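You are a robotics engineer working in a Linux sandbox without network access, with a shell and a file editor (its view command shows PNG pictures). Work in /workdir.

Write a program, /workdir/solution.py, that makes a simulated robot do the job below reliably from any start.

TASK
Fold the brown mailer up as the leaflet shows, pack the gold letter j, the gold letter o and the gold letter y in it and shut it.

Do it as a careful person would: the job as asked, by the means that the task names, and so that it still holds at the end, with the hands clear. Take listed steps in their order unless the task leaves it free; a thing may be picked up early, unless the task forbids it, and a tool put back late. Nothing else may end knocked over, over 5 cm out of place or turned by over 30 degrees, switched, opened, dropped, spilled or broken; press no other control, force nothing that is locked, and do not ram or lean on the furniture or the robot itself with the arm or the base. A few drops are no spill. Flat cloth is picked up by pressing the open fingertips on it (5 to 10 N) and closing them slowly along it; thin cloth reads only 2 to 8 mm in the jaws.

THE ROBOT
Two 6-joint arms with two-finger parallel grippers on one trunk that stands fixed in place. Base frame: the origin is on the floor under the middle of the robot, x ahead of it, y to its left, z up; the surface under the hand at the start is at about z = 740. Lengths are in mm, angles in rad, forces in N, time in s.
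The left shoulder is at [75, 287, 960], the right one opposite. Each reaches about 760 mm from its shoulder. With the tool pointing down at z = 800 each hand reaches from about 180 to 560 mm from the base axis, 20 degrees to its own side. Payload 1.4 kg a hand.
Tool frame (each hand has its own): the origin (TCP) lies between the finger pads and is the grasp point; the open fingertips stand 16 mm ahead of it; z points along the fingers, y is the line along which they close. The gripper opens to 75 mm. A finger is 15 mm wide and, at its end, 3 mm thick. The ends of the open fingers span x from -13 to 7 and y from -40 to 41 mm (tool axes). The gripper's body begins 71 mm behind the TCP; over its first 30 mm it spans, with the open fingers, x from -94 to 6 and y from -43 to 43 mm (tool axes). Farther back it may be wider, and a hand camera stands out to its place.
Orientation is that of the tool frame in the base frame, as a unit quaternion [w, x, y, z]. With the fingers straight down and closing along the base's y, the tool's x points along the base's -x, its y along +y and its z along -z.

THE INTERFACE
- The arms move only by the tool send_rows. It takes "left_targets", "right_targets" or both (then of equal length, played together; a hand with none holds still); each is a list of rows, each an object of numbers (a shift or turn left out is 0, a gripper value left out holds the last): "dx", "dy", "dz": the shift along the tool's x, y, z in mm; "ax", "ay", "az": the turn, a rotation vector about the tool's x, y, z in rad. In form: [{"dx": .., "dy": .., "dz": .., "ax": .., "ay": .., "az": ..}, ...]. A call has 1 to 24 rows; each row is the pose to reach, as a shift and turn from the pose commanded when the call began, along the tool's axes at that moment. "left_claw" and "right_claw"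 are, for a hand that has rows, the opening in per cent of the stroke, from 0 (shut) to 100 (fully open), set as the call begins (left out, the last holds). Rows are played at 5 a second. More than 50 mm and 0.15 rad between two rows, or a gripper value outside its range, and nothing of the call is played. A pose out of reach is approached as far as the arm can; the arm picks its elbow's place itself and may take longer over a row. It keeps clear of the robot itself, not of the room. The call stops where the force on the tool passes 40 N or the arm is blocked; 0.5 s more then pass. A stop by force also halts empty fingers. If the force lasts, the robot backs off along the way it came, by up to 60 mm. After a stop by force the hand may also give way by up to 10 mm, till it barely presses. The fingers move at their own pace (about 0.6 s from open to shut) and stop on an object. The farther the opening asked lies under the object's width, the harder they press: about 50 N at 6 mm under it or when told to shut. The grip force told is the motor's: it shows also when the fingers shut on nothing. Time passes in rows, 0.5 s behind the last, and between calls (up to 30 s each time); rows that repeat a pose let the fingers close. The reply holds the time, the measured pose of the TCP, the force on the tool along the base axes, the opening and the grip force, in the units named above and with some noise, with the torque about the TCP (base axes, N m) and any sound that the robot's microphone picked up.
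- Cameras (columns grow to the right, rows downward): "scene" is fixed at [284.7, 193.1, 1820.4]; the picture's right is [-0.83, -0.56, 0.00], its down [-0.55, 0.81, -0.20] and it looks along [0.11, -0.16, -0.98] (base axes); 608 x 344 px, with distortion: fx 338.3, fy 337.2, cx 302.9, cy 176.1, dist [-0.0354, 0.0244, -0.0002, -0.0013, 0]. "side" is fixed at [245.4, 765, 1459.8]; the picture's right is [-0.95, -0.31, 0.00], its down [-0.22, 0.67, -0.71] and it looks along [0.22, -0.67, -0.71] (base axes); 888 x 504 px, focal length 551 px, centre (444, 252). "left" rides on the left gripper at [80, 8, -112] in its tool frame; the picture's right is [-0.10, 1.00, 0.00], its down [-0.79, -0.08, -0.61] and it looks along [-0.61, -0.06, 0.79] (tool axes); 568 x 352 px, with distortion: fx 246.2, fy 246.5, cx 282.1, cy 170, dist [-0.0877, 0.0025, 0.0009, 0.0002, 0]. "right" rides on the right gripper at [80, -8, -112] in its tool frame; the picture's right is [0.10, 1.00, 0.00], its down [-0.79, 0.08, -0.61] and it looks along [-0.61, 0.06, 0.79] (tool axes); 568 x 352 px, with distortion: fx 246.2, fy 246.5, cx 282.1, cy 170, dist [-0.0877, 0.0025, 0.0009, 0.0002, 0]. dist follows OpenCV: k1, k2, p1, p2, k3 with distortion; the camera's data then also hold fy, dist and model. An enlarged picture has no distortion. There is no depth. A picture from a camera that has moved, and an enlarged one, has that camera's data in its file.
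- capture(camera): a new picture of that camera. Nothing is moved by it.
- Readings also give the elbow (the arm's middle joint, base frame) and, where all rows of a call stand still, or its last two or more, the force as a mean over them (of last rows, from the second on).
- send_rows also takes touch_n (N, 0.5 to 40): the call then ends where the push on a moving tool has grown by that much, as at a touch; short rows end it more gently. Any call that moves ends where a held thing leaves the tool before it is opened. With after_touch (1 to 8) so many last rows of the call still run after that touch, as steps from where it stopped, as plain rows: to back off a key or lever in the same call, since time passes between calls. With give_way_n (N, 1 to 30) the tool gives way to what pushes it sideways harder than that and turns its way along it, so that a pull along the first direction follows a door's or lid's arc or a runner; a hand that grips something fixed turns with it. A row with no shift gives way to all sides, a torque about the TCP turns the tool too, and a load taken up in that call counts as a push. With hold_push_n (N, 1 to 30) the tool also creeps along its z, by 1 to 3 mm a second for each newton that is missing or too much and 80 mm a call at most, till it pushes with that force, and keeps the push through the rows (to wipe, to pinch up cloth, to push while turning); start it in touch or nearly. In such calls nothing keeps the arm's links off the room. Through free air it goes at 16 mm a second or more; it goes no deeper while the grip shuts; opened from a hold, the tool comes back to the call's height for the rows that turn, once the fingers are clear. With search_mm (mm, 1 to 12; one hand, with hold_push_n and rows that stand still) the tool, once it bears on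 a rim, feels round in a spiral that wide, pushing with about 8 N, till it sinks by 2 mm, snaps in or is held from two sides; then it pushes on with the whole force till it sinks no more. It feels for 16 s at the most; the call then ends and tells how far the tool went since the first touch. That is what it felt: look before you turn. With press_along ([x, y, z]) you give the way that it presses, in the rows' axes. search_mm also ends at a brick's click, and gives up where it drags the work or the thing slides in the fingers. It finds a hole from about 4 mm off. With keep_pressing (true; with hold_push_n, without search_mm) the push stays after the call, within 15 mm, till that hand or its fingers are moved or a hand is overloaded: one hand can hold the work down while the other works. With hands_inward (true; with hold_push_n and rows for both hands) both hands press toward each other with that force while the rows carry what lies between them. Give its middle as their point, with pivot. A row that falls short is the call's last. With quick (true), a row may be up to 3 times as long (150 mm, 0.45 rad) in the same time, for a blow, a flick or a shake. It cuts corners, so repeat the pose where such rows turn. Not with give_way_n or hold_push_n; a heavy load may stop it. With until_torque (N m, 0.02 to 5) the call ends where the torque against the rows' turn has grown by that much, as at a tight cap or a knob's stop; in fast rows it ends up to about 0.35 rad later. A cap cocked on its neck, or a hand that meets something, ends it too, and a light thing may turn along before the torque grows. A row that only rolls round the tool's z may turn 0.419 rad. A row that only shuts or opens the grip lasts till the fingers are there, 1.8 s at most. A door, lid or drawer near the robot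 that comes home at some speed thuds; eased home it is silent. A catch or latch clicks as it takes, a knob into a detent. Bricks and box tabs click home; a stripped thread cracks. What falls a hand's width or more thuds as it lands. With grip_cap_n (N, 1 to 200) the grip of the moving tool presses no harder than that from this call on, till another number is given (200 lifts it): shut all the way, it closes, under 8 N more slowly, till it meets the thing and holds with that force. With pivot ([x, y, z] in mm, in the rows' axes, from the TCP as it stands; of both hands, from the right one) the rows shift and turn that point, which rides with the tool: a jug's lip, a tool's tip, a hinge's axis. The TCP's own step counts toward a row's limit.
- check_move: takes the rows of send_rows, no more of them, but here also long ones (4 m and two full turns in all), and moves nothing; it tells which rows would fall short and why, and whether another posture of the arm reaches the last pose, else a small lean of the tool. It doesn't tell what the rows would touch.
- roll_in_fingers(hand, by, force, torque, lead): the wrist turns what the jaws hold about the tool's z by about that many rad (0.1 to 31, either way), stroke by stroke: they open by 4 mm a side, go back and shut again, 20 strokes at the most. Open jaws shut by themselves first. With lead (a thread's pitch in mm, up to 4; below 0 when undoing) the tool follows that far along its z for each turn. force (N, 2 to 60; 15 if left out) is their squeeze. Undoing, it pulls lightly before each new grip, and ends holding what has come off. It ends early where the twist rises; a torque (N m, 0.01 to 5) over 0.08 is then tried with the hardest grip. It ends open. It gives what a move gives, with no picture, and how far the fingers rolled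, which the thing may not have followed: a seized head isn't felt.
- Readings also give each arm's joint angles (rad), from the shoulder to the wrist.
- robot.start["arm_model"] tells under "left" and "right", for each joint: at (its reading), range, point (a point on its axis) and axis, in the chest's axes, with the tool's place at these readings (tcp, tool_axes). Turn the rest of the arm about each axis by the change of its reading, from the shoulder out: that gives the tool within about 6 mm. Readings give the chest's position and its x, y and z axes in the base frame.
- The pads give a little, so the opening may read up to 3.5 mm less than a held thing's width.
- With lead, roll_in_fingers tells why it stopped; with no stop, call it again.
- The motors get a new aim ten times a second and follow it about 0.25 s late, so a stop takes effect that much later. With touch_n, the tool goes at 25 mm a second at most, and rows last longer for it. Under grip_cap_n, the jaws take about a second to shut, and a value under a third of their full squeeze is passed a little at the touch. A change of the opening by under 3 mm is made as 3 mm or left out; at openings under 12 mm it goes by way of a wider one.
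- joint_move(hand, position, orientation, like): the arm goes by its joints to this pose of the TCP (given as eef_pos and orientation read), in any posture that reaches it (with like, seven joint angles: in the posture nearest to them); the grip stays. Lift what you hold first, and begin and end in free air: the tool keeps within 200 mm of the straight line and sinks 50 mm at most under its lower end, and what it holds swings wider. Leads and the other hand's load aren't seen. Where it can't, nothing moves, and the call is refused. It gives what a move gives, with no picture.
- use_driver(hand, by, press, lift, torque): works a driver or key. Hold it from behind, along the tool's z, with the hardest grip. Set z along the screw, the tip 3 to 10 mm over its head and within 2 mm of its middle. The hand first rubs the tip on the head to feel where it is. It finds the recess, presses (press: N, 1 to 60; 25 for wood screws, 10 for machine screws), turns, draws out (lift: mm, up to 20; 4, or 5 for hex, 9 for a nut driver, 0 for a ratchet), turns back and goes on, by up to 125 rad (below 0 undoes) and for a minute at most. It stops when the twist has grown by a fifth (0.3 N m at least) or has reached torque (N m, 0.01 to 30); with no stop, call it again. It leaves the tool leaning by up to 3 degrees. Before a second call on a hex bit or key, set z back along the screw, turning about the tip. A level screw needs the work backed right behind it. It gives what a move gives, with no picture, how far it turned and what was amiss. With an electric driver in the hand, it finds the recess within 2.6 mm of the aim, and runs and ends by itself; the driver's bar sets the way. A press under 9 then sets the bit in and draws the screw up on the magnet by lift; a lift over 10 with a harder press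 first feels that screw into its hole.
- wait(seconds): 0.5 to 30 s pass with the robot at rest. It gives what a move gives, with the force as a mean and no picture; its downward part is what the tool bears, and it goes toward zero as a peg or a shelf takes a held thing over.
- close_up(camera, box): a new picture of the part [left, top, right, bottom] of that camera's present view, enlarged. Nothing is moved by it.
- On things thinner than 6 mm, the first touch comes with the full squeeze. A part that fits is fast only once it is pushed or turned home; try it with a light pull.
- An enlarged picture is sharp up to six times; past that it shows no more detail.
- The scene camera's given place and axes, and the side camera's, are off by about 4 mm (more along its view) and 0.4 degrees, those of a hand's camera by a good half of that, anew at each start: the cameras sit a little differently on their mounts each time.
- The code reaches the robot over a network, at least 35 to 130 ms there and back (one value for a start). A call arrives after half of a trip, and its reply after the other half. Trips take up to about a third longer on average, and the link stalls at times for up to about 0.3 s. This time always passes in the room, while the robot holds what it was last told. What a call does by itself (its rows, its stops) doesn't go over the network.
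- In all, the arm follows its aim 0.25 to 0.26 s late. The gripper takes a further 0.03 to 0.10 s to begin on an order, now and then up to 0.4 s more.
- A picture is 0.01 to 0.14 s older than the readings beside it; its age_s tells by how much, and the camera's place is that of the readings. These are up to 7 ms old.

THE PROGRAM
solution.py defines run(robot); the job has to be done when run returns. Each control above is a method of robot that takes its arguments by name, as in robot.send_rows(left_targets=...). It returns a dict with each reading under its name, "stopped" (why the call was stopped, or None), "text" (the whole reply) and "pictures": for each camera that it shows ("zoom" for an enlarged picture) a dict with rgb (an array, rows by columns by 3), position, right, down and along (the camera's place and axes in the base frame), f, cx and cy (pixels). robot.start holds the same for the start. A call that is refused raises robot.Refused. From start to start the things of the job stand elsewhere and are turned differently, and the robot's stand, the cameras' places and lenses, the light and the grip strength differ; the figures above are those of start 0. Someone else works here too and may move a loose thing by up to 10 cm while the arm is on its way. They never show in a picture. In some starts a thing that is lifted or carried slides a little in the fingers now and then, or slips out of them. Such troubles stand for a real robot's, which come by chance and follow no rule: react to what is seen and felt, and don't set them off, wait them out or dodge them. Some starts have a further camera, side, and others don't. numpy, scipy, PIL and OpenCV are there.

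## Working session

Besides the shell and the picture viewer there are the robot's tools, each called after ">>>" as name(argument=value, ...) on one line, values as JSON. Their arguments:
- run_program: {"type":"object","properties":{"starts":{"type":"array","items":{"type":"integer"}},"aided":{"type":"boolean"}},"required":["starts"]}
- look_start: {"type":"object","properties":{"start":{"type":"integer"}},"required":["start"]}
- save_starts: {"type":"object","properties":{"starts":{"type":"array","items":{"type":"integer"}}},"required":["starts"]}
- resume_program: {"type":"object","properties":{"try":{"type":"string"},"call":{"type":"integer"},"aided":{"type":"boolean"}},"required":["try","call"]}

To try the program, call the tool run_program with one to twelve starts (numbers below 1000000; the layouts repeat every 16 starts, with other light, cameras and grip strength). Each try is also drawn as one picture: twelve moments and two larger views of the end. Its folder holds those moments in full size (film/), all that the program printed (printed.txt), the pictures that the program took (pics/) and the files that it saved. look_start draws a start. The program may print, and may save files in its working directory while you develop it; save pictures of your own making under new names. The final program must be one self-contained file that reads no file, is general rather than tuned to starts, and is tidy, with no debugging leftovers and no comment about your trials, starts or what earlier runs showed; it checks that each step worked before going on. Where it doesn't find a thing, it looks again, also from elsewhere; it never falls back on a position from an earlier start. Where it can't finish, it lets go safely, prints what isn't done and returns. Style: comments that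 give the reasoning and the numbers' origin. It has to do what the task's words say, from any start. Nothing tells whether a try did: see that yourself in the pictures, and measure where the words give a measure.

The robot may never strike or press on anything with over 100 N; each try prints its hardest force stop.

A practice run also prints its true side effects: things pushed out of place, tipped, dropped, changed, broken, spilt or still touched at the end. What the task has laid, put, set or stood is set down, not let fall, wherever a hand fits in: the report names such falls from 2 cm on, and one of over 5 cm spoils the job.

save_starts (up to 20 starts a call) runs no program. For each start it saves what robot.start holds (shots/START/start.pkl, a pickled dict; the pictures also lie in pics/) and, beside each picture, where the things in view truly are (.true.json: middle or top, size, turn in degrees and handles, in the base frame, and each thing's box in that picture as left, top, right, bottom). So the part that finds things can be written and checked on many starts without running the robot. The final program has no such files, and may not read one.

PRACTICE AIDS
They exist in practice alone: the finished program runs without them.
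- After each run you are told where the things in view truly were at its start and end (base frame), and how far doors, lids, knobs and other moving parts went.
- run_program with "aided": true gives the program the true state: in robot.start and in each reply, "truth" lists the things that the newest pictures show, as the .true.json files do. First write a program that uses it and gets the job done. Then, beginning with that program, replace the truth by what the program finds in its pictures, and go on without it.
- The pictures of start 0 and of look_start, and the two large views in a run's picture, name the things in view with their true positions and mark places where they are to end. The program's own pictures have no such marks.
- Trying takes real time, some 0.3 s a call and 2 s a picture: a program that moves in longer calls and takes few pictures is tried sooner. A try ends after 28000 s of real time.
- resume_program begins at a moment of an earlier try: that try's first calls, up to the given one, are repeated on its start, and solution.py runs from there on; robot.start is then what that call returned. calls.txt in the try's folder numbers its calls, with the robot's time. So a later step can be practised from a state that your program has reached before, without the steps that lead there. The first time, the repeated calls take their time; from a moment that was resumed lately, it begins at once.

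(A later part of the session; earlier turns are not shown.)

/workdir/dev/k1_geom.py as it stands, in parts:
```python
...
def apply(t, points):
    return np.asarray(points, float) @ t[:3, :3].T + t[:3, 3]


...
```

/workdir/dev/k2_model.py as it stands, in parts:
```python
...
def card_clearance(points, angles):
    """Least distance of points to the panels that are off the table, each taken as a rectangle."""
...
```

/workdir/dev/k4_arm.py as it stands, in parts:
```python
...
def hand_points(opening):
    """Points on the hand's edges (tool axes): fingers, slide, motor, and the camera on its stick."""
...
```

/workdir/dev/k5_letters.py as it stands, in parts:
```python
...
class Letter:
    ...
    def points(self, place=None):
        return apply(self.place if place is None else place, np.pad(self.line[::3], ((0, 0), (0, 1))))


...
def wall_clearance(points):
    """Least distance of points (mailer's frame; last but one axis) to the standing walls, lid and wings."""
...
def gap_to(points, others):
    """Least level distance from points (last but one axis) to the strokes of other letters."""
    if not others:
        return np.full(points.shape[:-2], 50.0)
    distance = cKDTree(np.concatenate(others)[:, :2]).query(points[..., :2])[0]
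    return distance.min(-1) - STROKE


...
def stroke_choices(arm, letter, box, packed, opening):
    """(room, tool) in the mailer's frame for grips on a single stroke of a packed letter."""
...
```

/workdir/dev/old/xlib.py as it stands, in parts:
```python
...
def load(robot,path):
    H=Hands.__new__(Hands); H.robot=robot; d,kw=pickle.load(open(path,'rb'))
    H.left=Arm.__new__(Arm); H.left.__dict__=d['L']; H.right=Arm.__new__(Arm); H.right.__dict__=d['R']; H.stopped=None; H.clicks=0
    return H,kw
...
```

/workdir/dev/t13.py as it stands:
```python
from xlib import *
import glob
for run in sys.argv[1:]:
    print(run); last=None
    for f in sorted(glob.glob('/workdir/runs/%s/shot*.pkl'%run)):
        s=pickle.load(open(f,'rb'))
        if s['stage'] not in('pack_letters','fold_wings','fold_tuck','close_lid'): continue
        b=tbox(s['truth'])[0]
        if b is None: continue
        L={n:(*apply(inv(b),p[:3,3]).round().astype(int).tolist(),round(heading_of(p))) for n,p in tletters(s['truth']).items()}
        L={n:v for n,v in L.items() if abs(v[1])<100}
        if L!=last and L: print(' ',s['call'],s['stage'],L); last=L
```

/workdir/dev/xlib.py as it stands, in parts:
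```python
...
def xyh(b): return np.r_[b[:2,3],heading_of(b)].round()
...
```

```bash
cd /workdir/dev; cat k9_job.py; cat xlib.py
```

```text
from k8_fold import *  # DEV

FIRST_EAR = ("back ear", 1)
EARS = (FIRST_EAR, ("back ear", -1), ("front ear", -1), ("front ear", 1))
WINGS = (("wing", 1), ("wing", -1))
SLOTS = (48, 0, -48)       # the letters' places across the floor

# Places on the table where both arms have the reach and the wrist travel for a step.
LEFT_WALL_PLACE, RIGHT_WALL_PLACE, PACKING_PLACE = station(388, 190, 22), station(382, 168, 22), station(378, 145, 0)


class Job(Folding):
    """Each step does what is still missing of its part, so that it can be repeated after a setback."""

    def __init__(self, robot):
        super().__init__(robot)
        self.ear_place = None
        self.letters, self.packed = {}, {}

    def lying(self, names, least):
        return [name for name in names if self.angles.get(name, 0) < least]

    def stand(self, names, least):
        """Seen from above, a flat ear looks much like a steep one, so a panel never lifted is not measured."""
        self.survey(*[name for name in names if name in self.angles])
        return not self.lying(names, least)

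    def locate(self):
        """The blank on the table is the measure for everything: the scene camera and both arms are fitted to it."""
        for arm in (self.right, self.left):
            self.hands.jump(arm, parking_place(arm))
        self.scene_error = np.eye(4)
        fit = self.find_mailer(spread=IN_SCENE, turns=range(-180, 180, 5))
        self.settle(fit)
        self.scene_error = self.box @ inv(fit.box)
        for arm in (self.left, self.right):
            if not any(self.calibrate(arm) for _ in range(3)):
                raise Unfinished(f"the {arm.hand} hand's camera does not make out the blank")

    def carry_by_ear(self, goal):
        for _ in range(3):
            if gap(self.box, goal) > 16:
                grip = self.ear_grip(FIRST_EAR, self.angles.get("back", 0), 15)
                self.park(self.right)
                self.pinch(self.left, grip, up(grip, 70))
                self.slide(self.left, grip, goal)
                self.let_go(self.left)
                self.look()

    def stand_first_ear(self):
        self.hold_down(self.right, [0, -235, CARD])
        self.straddle(FIRST_EAR)
        self.fold_ear(self.left, FIRST_EAR)
        self.lift_off(self.right)

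    def stand_ears(self):
        left, right = self.left, self.right
        if self.ear_place is None:      # 15 mm to the left keeps the turning blank off what lies to its right
            self.ear_place = station(np.clip(self.box[0, 3], 372, 405), max(self.box[1, 3] + 15, 200), 0)
        self.carry_by_ear(self.ear_place)
        ears = self.lying(EARS, 65)
        for name in self.lying([("inner", 1), ("inner", -1)], 5) + self.lying(ears, 35):
            self.straddle(name)
        for arm, spot, banks in ((left, [0, -140, CARD], (22, 10)), (right, [-20, 60, CARD], (40, 25, 10))):
            own, other = [ear for ear in ears[::-1] if ear[1] == arm.side], self.hands.other(arm)
            if own:
                self.park(arm)
                self.hold_down(other, spot, banks)
                for ear in own:
                    self.fold_ear(arm, ear)
                self.lift_off(other)

    def crease_flaps(self):
        self.carry_by_ear(self.ear_place)
        for arm, peak in ((self.left, 92), (self.right, 56)):
            other = self.hands.other(arm)
            if self.angles.get(("outer", arm.side), 0) < 0.3 * (peak - 25):
                if ("outer", arm.side) in self.angles:      # the finger missed the flap's end before
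                    self.straddle(("inner", arm.side))
                self.park(arm)
                self.hold_down(other, [-10, -20 * arm.side, CARD], (25, 12))
                self.raise_flap(arm, peak)
                self.lift_off(other)

    def flaps_creased(self):
        self.survey(("outer", 1), ("outer", -1))
        return self.angles["outer", 1] > 20 and self.angles["outer", -1] > 8

    def build_left_wall(self):
        if self.angles["outer", 1] < 75:
            # The beam that carries the arms bounds the left hand's press on the rim, by the motors' readings.
            press = self.palm(self.left, 1, -3, -2, 31)
            places = [shifted(LEFT_WALL_PLACE, [x, 0, 0]) for x in range(0, 26, 5)]
            self.carry_by_ear(next((place for place in places if self.left.margin(place @ press) > 0), places[-1]))
            self.prop_walls()
        self.roll_in(self.left)
        self.press_home(1)
        self.leave_wall(self.left, 1)
        self.lift_off(self.right, 100)

    def build_right_wall(self):
        self.hold_wall(RIGHT_WALL_PLACE)
        self.roll_in(self.right)
        self.leave_wall(self.right, -1)
        self.park(self.right)
        self.look()
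        self.slide(self.left, self.where(self.left), PACKING_PLACE)
        self.leave_wall(self.left, 1)
        self.approach(self.left, self.palm(self.left, -1, 90), jaws=34)
        self.go(self.left, self.palm(self.left, -1, 7), rest=1)
        self.go(self.left, self.palm(self.left, -1, 0), 30, jaws=17, rest=1)
        self.press_home(-1)
        self.leave_wall(self.left, -1)

    def wall_stands(self, side):
        """Seated tabs click; and a flap that is not held springs open, which shows from above.
        The ears let front and back lean out by 4 degrees under one rim, and by 1 or 2 under both."""
        ends = ("back", "front")
        if self.hands.clicks >= 2:
            self.angles.update({**dict.fromkeys((*flap(side), *EARS), 90), **dict.fromkeys(ends, 87 if side == 1 else 88.5)})
            self.survey(("outer", side))
            self.hands.clicks = 0
            if self.angles["outer", side] > 75:
                self.angles["outer", side] = 90
                self.locked.update(flap(side), () if side == 1 else (*ends, *EARS))
                return True
        self.angles.update(zip(flap(side), (45, 5, 22)))
        self.survey(*ends * (side == 1), *flap(side)[::2])
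        if self.angles["outer", side] > 75:      # rolled in, it stands on its tabs beside their slots
            self.angles.update(zip(flap(side), (90, 70, 110)))
        return False

    def bring_back(self):
        """Slide the box by its front wall to where the lid is in reach, if it has got away from there."""
        if gap(self.box, PACKING_PLACE) > 24:
            def plan(choice):
                grip = tip_at([-WALL_U, 30, 50], attitude(*choice))
                return [grip, up(grip, 70), inv(self.box) @ PACKING_PLACE @ grip]

            grip, above, _ = plan(self.choose(self.left, [(-90, 20), (-90, 35), (-90, 5), (90, -15)], plan))
            self.park(self.right)
            self.pinch(self.left, grip, above)
            self.slide(self.left, grip, PACKING_PLACE)
            self.let_go(self.left)
            self.survey()

    def plan_packing(self, name, slots):
        """Best first: (cost, slot, arm, frame of the grip, its width, lean, tool when set down, letter's pose then)."""
        letter = self.letters[name]
        others = [other.points() for other in self.letters.values() if other is not letter]
        packed = [other.points() for other in self.packed.values()]
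        plans = []
        for arm in (self.right, self.left):
            choices = pick_choices(arm, letter, self.box, others)
            choices = [c for c in choices if c[2] < 25][:3] + [c for c in choices if c[2] >= 25][:4]
            for slot, (cost, *grip) in itertools.product(slots, choices):
                price, *placing = place_choice(arm, letter, *grip, self.box, slot, packed)
                plans.append((cost + price, slot, arm, *grip, *placing))
            if any(plan[0] < 10 for plan in plans):
                break
        return sorted((plan for plan in plans if plan[0] < np.inf), key=lambda plan: plan[0])

    def pack_letters(self):
        self.bring_back()
        for letter in list(self.packed.values()):
            if np.abs(way_clear(letter)).max() > 7:
                self.shift_letter(letter)
        names = [name for name in LETTERS if name not in self.packed]
        self.letters = self.find_letters(names)
        names = [name for name in LETTERS if name in self.letters]
        for name in names:
            self.packed.pop(name, None)
        slots = sorted(SLOTS, key=lambda v: -min([abs(v - p.place[1, 3]) for p in self.packed.values()], default=0))[:len(names)]
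        costs = {(name, plan[1]): plan[0] for name in names for plan in self.plan_packing(name, slots)[::-1]}
        slots = min(itertools.permutations(slots), key=lambda order: sum(costs.get(key, 50) for key in zip(names, order)))
        for name, slot in sorted(zip(names, slots), key=lambda pair: abs(pair[1])):      # the middle one first
            plans = self.plan_packing(name, [slot])
            if not plans:
                raise Setback(f"no hand can take the letter {name}")
            self.note("plan %s %.1f slot %d w%d lean %d" % (name, plans[0][0], slot, plans[0][4], plans[0][5]), arm=plans[0][2])  # DEV
            self.note("  at %s wall %.0f axis %s" % (np.r_[plans[0][7][:2, 3], heading_of(plans[0][7])].round(), wall_clearance(apply(plans[0][6], hand_points(plans[0][4] + 10))), (plans[0][6][:2, 2] * 57).round()))  # DEV
            self.pack(self.letters[name], *plans[0][2:])

    def pack(self, letter, arm, frame, width, lean, down, lying):
        def check_grip():
            expect(arm.width > 3, f"the letter {letter.name} is not in the fingers")

        self.park(self.hands.other(arm))
        self.travel(arm, inv(self.box) @ backed_off(pad_at(letter.place @ frame, lean), 95), min(width + 22, 75))
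        seen = self.see_letter(arm, letter)
        if seen.score < 0.6 or gap(seen.place, letter.place, 40) > 28:
            raise Setback(f"the letter {letter.name} has been moved")
        grip = pad_at(seen.place @ frame, lean)
        self.reach(arm, [inv(self.box) @ backed_off(grip, distance) for distance in (70, 30, 8, 0)])
        self.go(arm, inv(self.box) @ arm.aim, jaws=0, grip_cap_n=9, rest=6)      # the letters are soft
        self.note("grip " + letter.name)  # DEV
        check_grip()
        load = letter.points(inv(pad_at(frame, lean))) * 1.25
        try:
            self.go(arm, inv(self.box) @ up(grip, 30), 60)
            check_grip()
            for _ in range(3):
                self.travel(arm, up(down, 100), load=load, speed=170)
                check_grip()
                if self.look() < 10:
                    break
            self.reach(arm, [up(down, height) for height in (90, 24, 6, -1)])
        except Setback:
            if arm.width > 3:      # back to where it lay, so that letting go does not drop it
                self.travel(arm, inv(self.box) @ up(grip, 30), load=load, speed=120)
                self.go(arm, inv(self.box) @ grip, 60)
            raise
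        self.note("down " + letter.name)  # DEV
        check_grip()
        self.go(arm, inv(self.box) @ arm.aim, jaws=width + 10, grip_cap_n=200, rest=1)
        self.go(arm, [backed_off(self.where(arm), 20), up(down, 100)], 120)
        self.packed[letter.name] = Letter(letter.name, letter.line, lying)
        del self.letters[letter.name]

    def shift_letter(self, letter):
        """Slide a letter that lies too near a wall over the floor."""
        packed, opening = [other.points() for other in self.packed.values()], 2 * STROKE + 9
        _, grip, arm = max(((*choice, arm) for arm in (self.left, self.right)
                            for choice in stroke_choices(arm, letter, self.box, packed, opening)), key=lambda c: c[0])
        self.park(self.hands.other(arm))
        self.approach(arm, up(grip, 100), jaws=opening)
        self.reach(arm, [up(grip, height) for height in (90, 24, 16, 0)])
        self.go(arm, inv(self.box) @ arm.aim, jaws=0, grip_cap_n=9, rest=6)
        self.note("shift grip %s" % way_clear(letter).round())  # DEV
        self.reach(arm, [shifted(grip, way_clear(letter) + [0, 0, 1])] * 2, 30)
        self.go(arm, inv(self.box) @ arm.aim, jaws=opening - 4, grip_cap_n=200, rest=1)
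        self.go(arm, [up(self.where(arm), 20), up(self.where(arm), 100)])
        letter.place = shifted(letter.place, way_clear(letter))

    def letters_packed(self):
        """A letter that was set down inside, but is not made out there, must at least not be seen outside."""
        self.survey()
        inside = self.look_inside()
        for name, letter in inside.items():
            self.packed[name] = Letter(name, letter.line, inv(self.box) @ letter.place)
        if len(inside) < len(LETTERS):
            for name in self.find_letters([]):
                self.packed.pop(name, None)
        return sum(np.abs(way_clear(letter)).max() <= 7 for letter in self.packed.values()) == len(LETTERS)

    def fold_wings(self):
        self.bring_back()
        for arm in (self.right, self.left):
            other = self.hands.other(arm)
            if self.lying([("wing", arm.side)], 83):
                self.hold_lid(other)
                self.go(other, self.bearing(other, self.lid_path(other.side)[-1], 6), 60)      # the mailer weighs 1 N
                self.fold_wing(arm)
                self.park(arm)
                self.release_lid(other)
                self.park(other)

    def wings_folded(self):
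        """At under 83 degrees a wing would land on the rim.  The scene camera sees the wings edge on."""
        self.survey()
        self.angles.update(self.seen_angles(self.left, tip_at([-40, 0, 250], attitude(0, 18)), WINGS, 120))
        return not self.lying(WINGS, 83)

    def fold_tuck(self):
        self.bring_back()
        self.hold_lid(self.right)
        self.crease_tuck(self.right)

    def close_lid(self):
        if self.angles.get("lid", 0) > 70:
            self.press_lid(self.left)
        else:
            self.bring_back()
            self.shut_lid(self.left)

    def lid_shut(self):
        """From above a lid that stands ajar looks shut; from low beside the mailer it shows against the table.
        Brown furniture behind the mailer can make a shut lid look ajar, but not the other way round.
        Only the tuck's friction inside the front wall keeps the lid down against its crease's spring."""
        self.survey("lid", "tuck")
        self.angles["tuck"] = 90
        angles = []
        for arm, tool in ((self.left, pose([-10, 190, 112], attitude(-90, 32))),
                          (self.right, pose([-20, -180, 140], attitude(75, 22)))):
            if max(angles, default=0) < 87:
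                angles.append(self.seen_angles(arm, tool, ["lid"], 92)["lid"])
        self.angles["lid"] = max(angles)
        return self.angles["lid"] >= 87

    def steps(self):
        """What is to be done, in the leaflet's order, how, and the check that it has been."""
        return [
            ("standing the first ear up", self.stand_first_ear, lambda: self.stand([FIRST_EAR], 65)),
            ("standing the other ears up", self.stand_ears, lambda: self.stand(EARS, 65)),
            ("creasing the side flaps", self.crease_flaps, self.flaps_creased),
            ("raising front and back and locking the left wall", self.build_left_wall, lambda: self.wall_stands(1)),
            ("locking the right wall", self.build_right_wall, lambda: self.wall_stands(-1)),
            ("packing the letters", self.pack_letters, self.letters_packed),
            ("folding the lid's wings in", self.fold_wings, self.wings_folded),
            ("folding the tuck flap", self.fold_tuck, lambda: self.stand(["tuck"], 25)),
            ("shutting the lid", self.close_lid, self.lid_shut),
        ]

    def attempt(self, what, action, check):
        for _ in range(4):
            for part in (action, check):
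                try:
                    if part():
                        return
                except Setback as setback:
                    print(f"Setback in {what}: {setback}.")
                    self.retreat()
        raise Unfinished(f"{what} did not work in four attempts")


def run(robot):
    job = Job(robot)
    steps = job.steps()
    try:
        job.locate()
        while steps:
            job.attempt(*steps[0])
            steps.pop(0)
    except (Unfinished, Setback, robot.Refused) as trouble:
        with contextlib.suppress(Setback, robot.Refused):
            job.retreat()
        print(f"Stopped: {trouble}.  Not done: {'; '.join(step[0] for step in steps)}.")
    else:
        print("The mailer is folded up, holds the three letters and is shut.")
from k9_job import *  # DEV
import pickle, time, os, sys, traceback
np.set_printoptions(precision=1,suppress=True,linewidth=200)
NAME={'front wall':'front','back wall':'back','lid':'lid','tuck flap':'tuck','front ear':'front ear','back ear':'back ear','outer wall':'outer','wall top':'rim','inner wall':'inner','lid wing':'wing'}
CODE={'front':'F','back':'B','lid':'Lid','tuck':'Tk','front ear':'fe','back ear':'be','outer':'o','rim':'t','inner':'i','wing':'w'}
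def code(n): return CODE[n] if isinstance(n,str) else ('L' if n[1]>0 else 'R')+CODE[n[0]]
def tang(truth):
    A={}
    for t in truth or []:
        if 'now' in t:
            n=t['name'].replace('brown mailer ','')
            A[(NAME[n.split(' ',1)[1]],1 if n[0]=='l' else -1) if n.startswith(('left ','right ')) else NAME[n]]=t['now']
    return A
def tbox(truth):
    for t in truth or []:
        if t['name']=='brown mailer': return station(*t['centre'][:2],t['yaw']+90),t['tilt']
    return None,None
def tletters(truth): return {t['name'][-1]:pose(np.array(t['centre'])-[0,0,8],rz(t['yaw']*DEG)) for t in truth or [] if 'gold letter' in t['name']}
def diff(a,b): return untwist(inv(a)@b)[[0,1,5]]*[1,1,57.3]
def xyh(b): return np.r_[b[:2,3],heading_of(b)].round()
def extra(r):
    known=('time_s','left_eef','left_ori','left_wrist','left_ft','left_wid','left_grasp','left_joint a','left_elbow','right_eef','right_ori','right_wrist','right_ft','right_wid','right_grasp','right_joint a','right_elbow','chest','left joints allow','right joints allow','left_mean','right_mean')
    return ' | '.join(l for l in r['text'].split('\n') if l and not l.startswith(known))
def start_variant(robot): return round(robot.start['left_eef_pos'][0]*10)%2
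KEEP=('box','angles','locked','scene_error','ear_place','G','calls')
class DevJob(Job):
    def __init__(W,robot,saved=None):
        W.calls=0; W.last='left'; W.dry=getattr(robot,'dry',0) is True; W.truth=None; W.G=None; W.stage=''; W.quiet=('grip','hold','scooped','free','pinch'); W.out=open('log.txt','w',buffering=1); W.time=0
        start=saved['start'] if saved else robot.start
        class Count:
            def __getattr__(s,n):
                if n=='start': return start
                f=getattr(robot,n)
                if not callable(f) or n=='Refused': return f
                def g(**k):
                    W.calls+=1; r=f(**k); W.time=r.get('time_s',W.time)
                    for h in('left','right'):
                        if h+'_targets' in k: W.last=h
                    if 'heard' in r or r['stopped'] or 'out of reach' in r['text'] or 'leant' in r['text']: W.log(' *',re.sub(r'stops so far[^|]*','',extra(r))[:200],[f.name for f in traceback.extract_stack()][-6:-3] if r['stopped'] or 'leant' in r['text'] else '')
                    if r.get('truth'): W.truth=r['truth']
                    return r
                return g
        super().__init__(Count()); W.note=W.devnote; W.hands.reply=robot.start
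        if saved:
            W.__dict__.update(saved['job']); W.packed={n:Letter(*a) for n,a in saved['packed'].items()}
            for a in(W.left,W.right): a.__dict__.update(saved['arms'][a.hand])
        if W.dry: robot.work=W; globals()['expect']=lambda *a: None
        if W.dry and os.environ.get('CARD'): W.bearing=lambda arm,tool,*a,**k: tool
    def log(W,*a): print(W.calls,*a,file=W.out)
    def keep(W,name):
        pickle.dump(dict(start={k:v for k,v in W.robot.start.items()},job={k:getattr(W,k) for k in KEEP},packed={n:(l.name,l.line,l.place) for n,l in W.packed.items()},
            arms={a.hand:{**a.__dict__,'sightings':[]} for a in(W.left,W.right)}),open('%s_%d.pkl'%(name,W.calls),'wb'))
        W.log('== kept',name,'t=%.0f'%W.time,W.tstate(W.truth))
    def tstate(W,truth,names=None):
        b,tilt=tbox(truth); A=tang(truth)
        return ('box%s t%.0f '%(xyh(b if W.G is None else W.G@b),tilt) if b is not None and (names is None or 'box' in names) else '')+' '.join('%s=%.0f'%(code(n),a) for n,a in A.items() if (abs(a)>3 if names is None else n in names))
    def devnote(W,tag,*names,arm=None,fit=None,found=None,**k):
        if tag=='travel':
            if k['room']<0 or k['tried']>25: W.log(' travel tight',{a:round(float(b)) for a,b in k.items()}); W.dry and print(W.stage,'travel tight',k,file=sys.stderr)
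        elif tag=='look':
            b=tbox(W.truth)[0]
            if b is not None and W.G is None: W.G=W.box@inv(b); W.log('frame',diff(b,W.box))
            e=diff(W.G@b,W.box) if b is not None else np.zeros(3); m=diff(k['before'],W.box)
            if np.abs(e).max()>2 or np.abs(m).max()>3 or fit.share<.85: W.log(' look moved',m,'err',e,'share %.2f'%fit.share,fit.points)
        elif tag=='survey':
            A=tang(W.truth); W.log('survey',xyh(W.box),' '.join('%s=%.0f/%.0f'%(code(n),W.angles[n],A.get(n,np.nan)) for n in names))
        elif tag=='sighting': W.log('sighting',arm.hand,'%.2f'%fit.share,fit.points,untwist(inv(W.box)@fit.box)*[1,1,1,57,57,57])
        elif found is not None:
            T=tletters(W.truth); G=np.eye(4) if W.G is None else W.G
            W.log(tag,' '.join('%s %.2f %s e%s'%(n,l.score,xyh(inv(W.box)@l.place) if tag=='inside' else xyh(l.place),(xyh(l.place)-xyh(G@T[l.name])) if l.name in T else '?') for n,l in found.items()),
                  {n:apply(inv(W.box)@G,p[:3,3]).round().tolist() for n,p in T.items()} if tag=='inside' else '')
        elif tag=='tips':
            a=W.left; T=W.where(a); W.tips=getattr(W,'tips',[])+['%.1f/%.1f v%.0f w%.0f F%.0f,%.0f;'%(*[apply(T,[6,s*names[0][1]*a.width/2,16])[2] for s in(1,-1)],apply(T,[6,names[0][1]*a.width/2,16])[1]*names[0][1]-(SIDE_END if names[0][0]=='inner' else EAR_END),a.width,*((W.box[:3,:3].T@a.force)[1:]*[names[0][1],1]))]
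            if len(W.tips)==3: W.log('tips',*W.tips); W.tips=[]
        elif tag.startswith('seat'):
            a=getattr(W.hands,W.last); T=W.where(a); A=tang(W.hands.reply.get('truth')); s=names[0]
            W.log(tag,a.hand[0],apply(T,[0,0,16]).round(),'bank %.0f'%(s*np.degrees(np.arctan2(T[1,2],-T[2,2]))),'F',(W.box[:3,:3].T@a.force).round(),'w',a.width,'%.1f %.1f %.1f'%tuple(A.get((n,s),np.nan) for n in('outer','rim','inner')),'t%.0f'%(tbox(W.hands.reply.get('truth'))[1] or 0))
        elif tag not in W.quiet:
            a=arm or getattr(W.hands,W.last)
            W.log(tag,a.hand[0],apply(W.where(a),[0,0,16]).round(),'F',(W.box[:3,:3].T@a.force).round(),'w',a.width,W.tstate(W.hands.reply.get('truth'),names))
    def record(W,photo,kind):
        if W.dry: return photo
        p=dict(photo.picture); p['rgb']=cv2.imencode('.png',p['rgb'])[1]
        pickle.dump(dict(kind=kind,call=W.calls,stage=W.stage,pic=p,camera=photo.camera,clear=cv2.imencode('.png',photo.clear)[1],truth=W.truth,G=W.G,box=W.box,angles=dict(W.angles),locked=set(W.locked)),open('shot%03d.pkl'%W.calls,'wb'))
        return photo
    def scene_photo(W,points=None): return W.record(super().scene_photo(points),'scene' if points is None else 'zoom')
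    def hand_photo(W,arm): return W.record(super().hand_photo(arm),arm.hand)
    def retreat(W):
        W.log('!! retreat',repr(sys.exc_info()[1]),[f.name for f in traceback.extract_tb(sys.exc_info()[2])][1:5],W.tstate(W.truth)); super().retreat()
class DryJob(DevJob):
    def look(W,*n): return 0
    def survey(W,*n): W.park(W.right,W.left)
    def locate(W):
        import lay; W.box=tbox(lay.things(int(os.environ.get('START',10))).values())[0]
        for a in(W.right,W.left): W.hands.jump(a,parking_place(a))
        for a in(W.left,W.right):
            V=W.calibration_views(a); print(a.hand,len(V),np.ptp([inverse(a.side,t)[0] for t in V],axis=0).round(1))
            for t in V: W.travel(a,inv(W.box)@t)
            W.park(a)
    def find_letters(W,names):
        import lay; W.park(W.left,W.right); return {n:Letter(n,LETTERS[n],p) for n,p in tletters(lay.things(int(os.environ.get('START',10))).values()).items() if n in names}
    def see_letter(W,arm,l): l.score=1; return l
    def seen_angles(W,*a): return dict.fromkeys(super().seen_angles(*a),90)
    def look_inside(W): super().look_inside(); return {}
    def hand_photo(W,arm):
        p=W.robot.start['pictures'][arm.hand]; ph=Photo(p,arm.tool@arm.mount,W.casts[arm.hand]); ph.hide(finger_parts(arm.tool,arm.width)); return ph
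def dev_run(robot,path=None,first=0,last=9,cls=DevJob):
    W=(DryJob if getattr(robot,'dry',0) is True else cls)(robot,path and pickle.load(open(path,'rb')))
    try:
        if not path: W.locate(); W.keep('cal')
        for what,action,check in W.steps()[first:last]:
            W.stage=action.__name__; W.attempt(what,action,check); W.keep(W.stage)
    except (Unfinished,Setback,robot.Refused) as e:
        with contextlib.suppress(Setback,robot.Refused): W.retreat()
        print('STOPPED',W.calls,W.stage,repr(e)); W.log('STOPPED',repr(e))
    else: print('DONE',W.calls,W.time); W.log('DONE')
    return W
```

```bash
cd /workdir; cut -c1-190 runs/059_start160/log.txt | grep -v "follow" | head -90; cat runs/059_start160/printed.txt
```

```text
458  travel tight {'room': -1, 'a': 241, 'b': -3, 'tried': 22}
465 shift grip [  0. -14.   0.] l [ 6. 52. 13.] F [-0. -1.  6.] w 0.0 
471 letters  
472  look moved [24.9 -3.8  6. ] err [-0.7  1.6  0.1] share 0.99 304
472 survey [407. 138.   5.] 
478 inside y 0.89 [-15. -41.  89.] e[-2.  0.  0.] o 0.89 [ -9.   3. -95.] e[-1.  1. -2.] j 0.57 [   6.   49. -137.] e[ -9.  -7. -66.] {'j': [15.0, 55.0, 17.0], 'o': [-8.0, 1.0, 3.0], 'y': [-
480 == kept pack t=938 box[408. 137.   5.] t0 Lt=89 Lfe=90 Lo=90 Li=90
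489  look moved [ 1.2 -1.2  0.1] err [-1.5  2.1  0.1] share 0.99 300
489 survey [379. 144.   0.] 
494 lid held l [ 62.  53. 181.] F [-0.  0. -1.] w 2.3 box[381. 142.  -0.] t0 Tk=-0 Lid=1
497  look moved [ 0.2  1.4 -0.1] err [-1.3  2.3  0. ] share 0.98 226
502 wing 80 [ 4. -4. -1.] r [ 16. -97. 147.] F [ 1. -1.  0.] w 0.0 box[377. 144.  -2.] t0 Rw=83 Lid=0
507 wing over [-9.  4. -9.] r [ 51. -43. 146.] F [-2. -1. -0.] w 0.0 box[380. 142.  -0.] t1 Rw=171 Lid=1
517  look moved [-0.8 -0.1 -0.2] err [-1.1  2.2 -0.1] share 0.95 234
519 lid held r [ 63. -52. 183.] F [-1.  0. -1.] w 2.3 box[380. 142.  -0.] t0 Tk=-0 Lid=0
522  look moved [ 0.4  0.2 -0.2] err [-0.8  2.4 -0.3] share 0.99 222
527 wing 80 [ 1.  5. -0.] l [ 17.  97. 146.] F [2. 2. 0.] w 0.0 box[376. 140.   2.] t0 Lw=76 Lid=-0
532 wing over [-10.   0. -14.] l [ 50.  42. 146.] F [-1.  0.  1.] w 0.0 box[379. 142.  -0.] t0 Lw=171 Lid=0
540 survey [379. 142.  -0.] 
545 angles [90, 92] [92, 91] 1.00 95 l [-209.  398.  245.] F [-1. -1.  1.] w 74.9 Lw=93
545 == kept wings t=1067 box[380. 142.  -0.] t0 Lt=89 Lw=93 Lfe=90 Lo=90 Li=91 Lbe=90
555 survey [429. 188.   7.] 
555 moved l [-211.  383.  245.] F [-0. -0. -1.] w 29.4 box[429. 188.   8.] t0 
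565 survey [381. 147.  -0.] 
565 back l [-210.  393.  244.] F [-0. -1. -1.] w 29.4 box[382. 147.  -0.] t0 
576  look moved [-2.1  0.9  0.1] err [-2.7  0.   0.1] share 0.99 219
576 survey [338.  81. -10.] 
576 moved l [-243.  423.  245.] F [-1. -1. -1.] w 29.4 box[341.  81. -10.] t0 
587 survey [376. 144.  -0.] 
587 back l [-209.  395.  246.] F [ 1. -1. -0.] w 29.6 box[377. 143.  -0.] t0 
590  look moved [ 0.   1.6 -0. ] err [-1.   2.5 -0.5] share 0.97 207
592 lid held r [ 61. -53. 183.] F [ 0. -1.  1.] w 2.3 box[377. 143.  -0.] t0 Tk=-0 Lid=0
597 tuck r [ 30. -57. 189.] F [-1. -1.  8.] w 2.1 box[372. 141.   2.] t5 Tk=95 Lid=7
603  look moved [-4.2 -2.1  0.8] err [-1.2  1.5 -0.7] share 0.98 250
603 survey [371. 143.   0.] Tk=38/nan
628 off l [-62.  -3. 158.] F [-0. -0. -1.] w 69.7 box[370. 143.  -0.] t0 Lid=91 Tk=88
630  look moved [-3.5  3.  -0.2] err [-1.7  2.5  0.2] share 0.98 284
630 survey [368. 145.   0.] Lid=74/nan Tk=100/nan
635 angles [90] [90] 0.94 223 l [-196.  395.  243.] F [ 1. -0.  1.] w 74.6 
DONE
```

View /workdir/runs/059_start160/film.png

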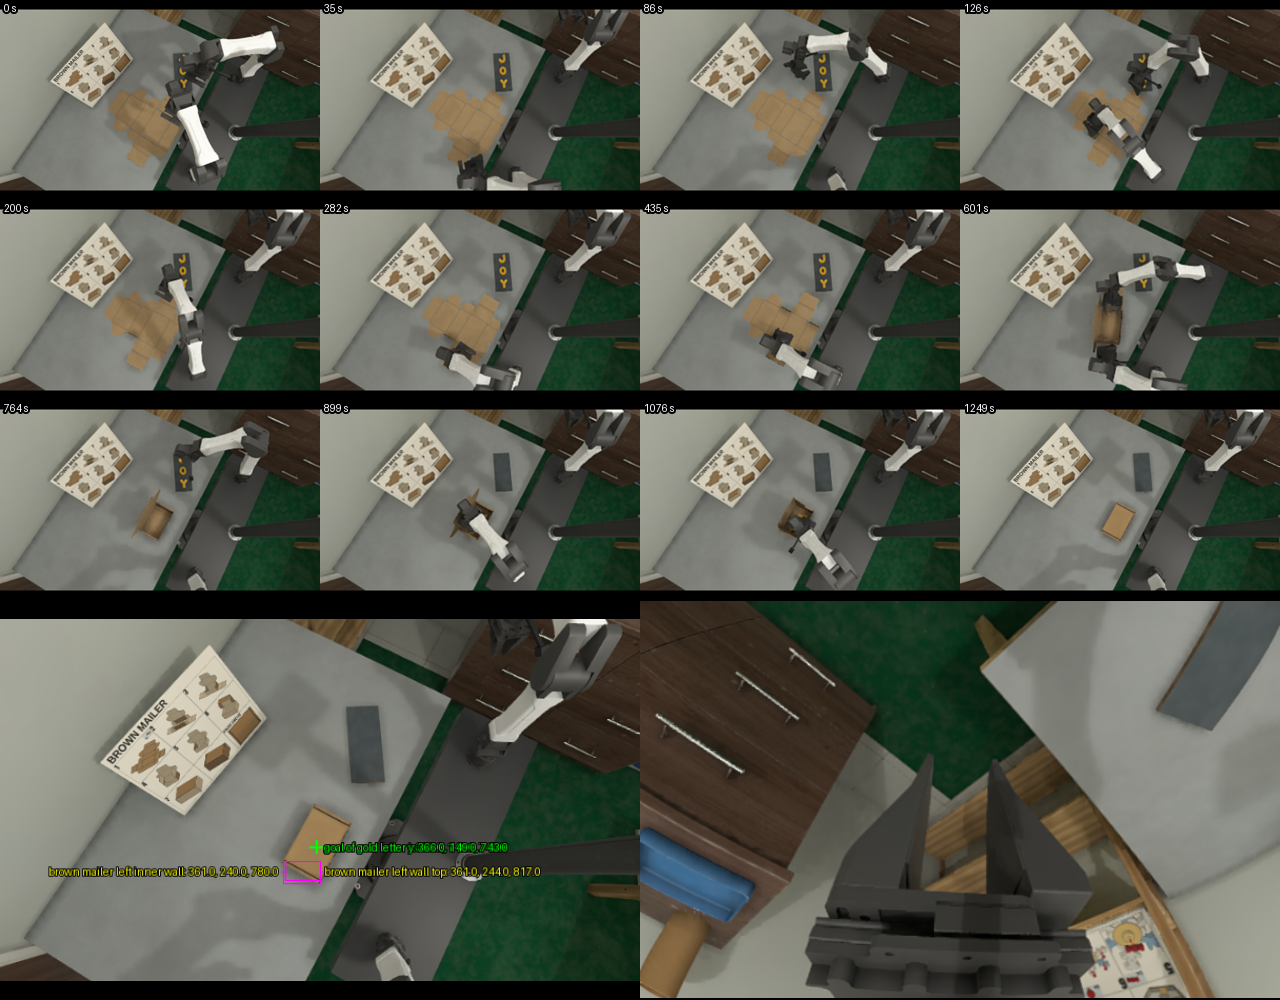

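```bash
cd /workdir/dev; ls ../runs/059_start160/ | head -40; cat tv.py; python3 t13.py 058_start160 | tail -12; python3 t13.py 059_start160 | tail
```

```text
calls.txt
film
film.png
log.txt
pack_480.pkl
pics
printed.txt
shot460.pkl
shot471.pkl
shot472.pkl
shot476.pkl
shot478.pkl
shot482.pkl
shot489.pkl
shot492.pkl
shot497.pkl
shot517.pkl
shot522.pkl
shot540.pkl
shot544.pkl
shot548.pkl
shot555.pkl
shot558.pkl
shot565.pkl
shot568.pkl
shot576.pkl
shot580.pkl
shot587.pkl
shot590.pkl
shot603.pkl
shot606.pkl
shot630.pkl
shot634.pkl
solution.py
wings_545.pkl
from xlib import *; import glob, shot
CASTS={}
def load(f):
    d=shot.load(f); k={'zoom':'scene'}.get(d['kind'],d['kind']); run=os.path.dirname(f)
    if (run,k) not in CASTS:
        CASTS[run,k]=colour_cast(next(e['pic'] for e in map(shot.load,shots(os.path.basename(run))) if e['kind']==k),k!='scene')
    p=Photo(d['pic'],d['camera'],CASTS[run,k]); p.clear=cv2.imdecode(d['clear'],0); return d,p
def draw(p,box,A):
    im=p.picture['rgb'].copy(); im[p.clear==0]=im[p.clear==0]//2+np.uint8([0,0,90])
    f,n,at,ac=rim_of(p,box,A); o=find_edges(p,at,ac,3)
    for a,k in zip(at,o): cv2.circle(im,tuple(np.round(a).astype(int).tolist()),1,(0,255,0) if abs(k)<1.5 else (255,0,0),-1)
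    return im
def grid(ims,cols,k=1.,out='/workdir/pics/m.png'):
    h=max(m.shape[0] for t,m in ims); w=max(m.shape[1] for t,m in ims); M=np.zeros((h*((len(ims)-1)//cols+1),w*cols,3),np.uint8)
    for i,(t,m) in enumerate(ims):
        m=m.copy(); cv2.putText(m,str(t),(3,22),0,.8,(255,255,0),2); M[i//cols*h:i//cols*h+m.shape[0],i%cols*w:i%cols*w+m.shape[1]]=m
    cv2.imwrite(out,cv2.resize(M,None,fx=k,fy=k,interpolation=cv2.INTER_AREA)[...,::-1])
def shots(run,a=0,b=9999): return [f for f in sorted(glob.glob('/workdir/runs/%s/shot*.pkl'%run),key=lambda f:int(f.split('shot')[-1][:-4])) if a<=int(f.split('shot')[-1][:-4])<=b]
if __name__=='__main__':
    L=[load(f) for f in shots(sys.argv[1],int(sys.argv[2]),int(sys.argv[3]))]
    grid([(d['call'],p.picture['rgb']) for d,p in L],int(sys.argv[4]),float(sys.argv[5]))
  433 pack_letters {'j': (4, 67, 3, -92), 'o': (-8, 1, 3, -92)}
  442 pack_letters {'j': (4, 67, 3, -92), 'o': (-8, 1, 3, -92), 'y': (-16, -43, 110, 89)}
  450 pack_letters {'j': (4, 67, 3, -92), 'o': (-8, 1, 3, -92), 'y': (-15, -43, 3, 91)}
  465 fold_wings {'j': (5, 67, 3, -92), 'o': (-8, 1, 3, -91), 'y': (-15, -43, 3, 91)}
  485 fold_wings {'j': (6, 67, 3, -92), 'o': (-8, 1, 3, -91), 'y': (-15, -43, 3, 92)}
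  491 fold_wings {'j': (5, 67, 3, -92), 'o': (-9, 1, 3, -91), 'y': (-16, -43, 3, 92)}
  509 fold_wings {'j': (5, 67, 3, -93), 'o': (-9, 1, 3, -92), 'y': (-15, -42, 3, 91)}
  530 fold_tuck {'j': (6, 67, 3, -92), 'o': (-8, 1, 3, -91), 'y': (-15, -42, 3, 91)}
  556 close_lid {'j': (7, 67, 3, -91), 'o': (-8, 0, 3, -91), 'y': (-14, -45, 3, 91)}
  574 close_lid {'j': (8, 67, 3, -91), 'o': (-7, 0, 3, -92), 'y': (-14, -45, 3, 91)}
  591 close_lid {'j': (8, 66, 3, -91), 'o': (-8, 0, 3, -92), 'y': (-14, -45, 3, 91)}
  608 close_lid {'j': (8, 66, 3, -91), 'o': (-8, 0, 3, -92), 'y': (-15, -45, 3, 91)}
  497 pack_letters {'j': (15, 56, 17, -170), 'o': (-8, 3, 3, -93), 'y': (-15, -41, 3, 89)}
  517 pack_letters {'j': (15, 57, 17, -95), 'o': (-8, 3, 3, -93), 'y': (-15, -41, 3, 89)}
  522 pack_letters {'j': (15, 57, 17, 170), 'o': (-8, 3, 3, -93), 'y': (-15, -40, 3, 89)}
  540 pack_letters {'j': (15, 56, 17, -67), 'o': (-8, 3, 3, -93), 'y': (-15, -41, 3, 89)}
  555 pack_letters {'j': (15, 56, 17, -9), 'o': (-9, 3, 3, -85), 'y': (-16, -40, 3, 97)}
  565 pack_letters {'j': (15, 57, 17, -16), 'o': (-8, 3, 3, -93), 'y': (-14, -40, 3, 89)}
  576 pack_letters {'j': (16, 57, 17, -26), 'o': (-8, 3, 3, -103), 'y': (-14, -41, 3, 79)}
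  587 pack_letters {'j': (17, 56, 17, -17), 'o': (-8, 3, 3, -93), 'y': (-14, -40, 3, 89)}
  603 fold_tuck {'j': (18, 56, 17, -40), 'o': (-7, 2, 3, -93), 'y': (-14, -41, 3, 90)}
  630 close_lid {'j': (17, 59, 17, -29), 'o': (-7, 3, 3, -93), 'y': (-13, -43, 3, 89)}
```

```bash
cd /workdir/dev; python3 tv.py 059_start160 455 480 3 0.8; sed -n 1,30p ../runs/059_start160/calls.txt | cut -c1-200 | tail -5; grep -n "" ../runs/059_start160/calls.txt | sed -n 455,475p | cut -c1-220
```

```text
26 45.1 s wait
27 45.2 s capture
28 50.0 s send_rows
29 50.2 s close_up
30 51.5 s wait
455:455 882.4 s wait
456:456 882.5 s capture
457:457 890.6 s send_rows
458:458 891.6 s send_rows
459:459 898.6 s send_rows
460:460 898.8 s close_up
461:461 900.5 s send_rows
462:462 902.1 s send_rows
463:463 903.2 s send_rows
464:464 904.4 s send_rows
465:465 907.5 s send_rows
466:466 909.0 s send_rows
467:467 910.0 s send_rows
468:468 911.3 s send_rows
469:469 913.3 s send_rows
470:470 918.4 s send_rows
471:471 918.5 s capture
472:472 918.7 s close_up
473:473 925.4 s send_rows
474:474 926.7 s send_rows
475:475 927.9 s send_rows
```

View /workdir/pics/m.png

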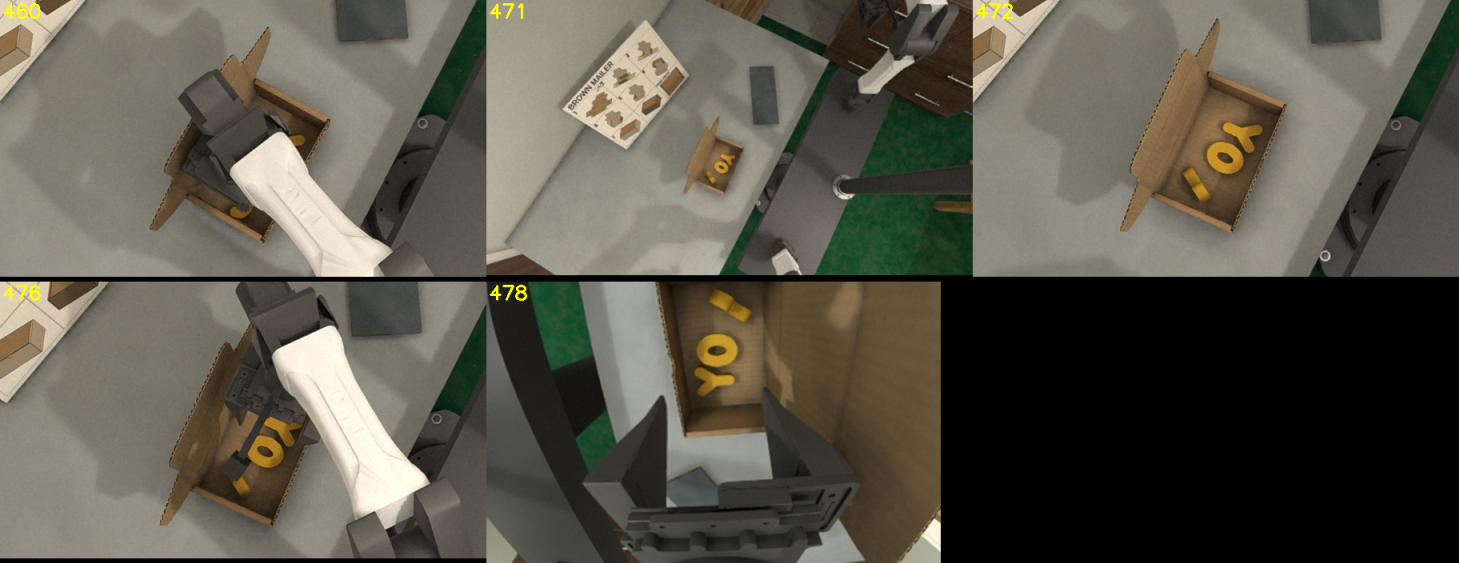

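```bash
cd /workdir/dev; cat > t15.py <<'E'
from xlib import *
s=pickle.load(open('/workdir/runs/058_start160/pack_letters_458.pkl','rb'))
box=s['job']['box']; P={n:Letter(*a) for n,a in s['packed'].items()}
print(xyh(box),{n:(xyh(l.place),l.place[2,3]) for n,l in P.items()})
class A: pass
packed=[o.points() for o in P.values()]
for side in (1,-1):
    a=A(); a.side=side
    C=sorted(stroke_choices(a,P['j'],box,packed,24.4),key=lambda c:-c[0])
    print(side,len(C))
    for r,t in C[:5]:
        h=apply(t,hand_points(24.4))
        print(round(r,1),t[:3,3].round(),t[:3,2].round(2),t[:3,0].round(2),[round(float(wall_clearance(h+[0,0,z])),1) for z in (0,30,60,100)],[round(float(card_clearance(h+[0,0,z],s['job']['angles'])),1) for z in (0,30,60,100)],gap_to(h[h[:,2]<15],packed))
E
python3 t15.py
```

```text
[380. 144.  -1.] {'j': (array([  5.,  65., -91.]), np.float64(3.0)), 'o': (array([ -8.,  -1., -87.]), np.float64(3.0)), 'y': (array([-15., -45.,  93.]), np.float64(3.0))}
1 144
-1.2 [-4. 50. 23.] [ 0.2  0.2 -1. ] [-1.   0.1 -0.2] [2.2, 2.2, 2.2, 2.2] [0.4, 0.0, 0.0, 0.0] 0.08663557950015122
-1.2 [-6. 50. 21.] [ 0.4  0.2 -0.9] [-0.9  0.1 -0.4] [5.5, 5.5, 5.5, 5.5] [8.7, 9.4, 10.2, 11.3] -0.775816414340035
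-1.3 [-2. 50. 21.] [ 0.4  0.2 -0.9] [-0.9  0.1 -0.4] [2.1, 2.1, 2.1, 2.1] [5.2, 6.0, 6.8, 7.8] 1.9141944095257957
-2.5 [ 3. 51. 23.] [ 0.2 -0.  -1. ] [-1.   0.  -0.2] [0.5, 0.7, 0.7, 0.7] [0.0, 0.0, 0.0, 0.0] 4.2888142750229745
-2.6 [-4. 51. 23.] [ 0.2 -0.  -1. ] [-1.   0.  -0.2] [0.4, 2.0, 2.0, 2.0] [0.4, 0.0, 0.0, 0.0] -1.300474635657272
-1 0
```

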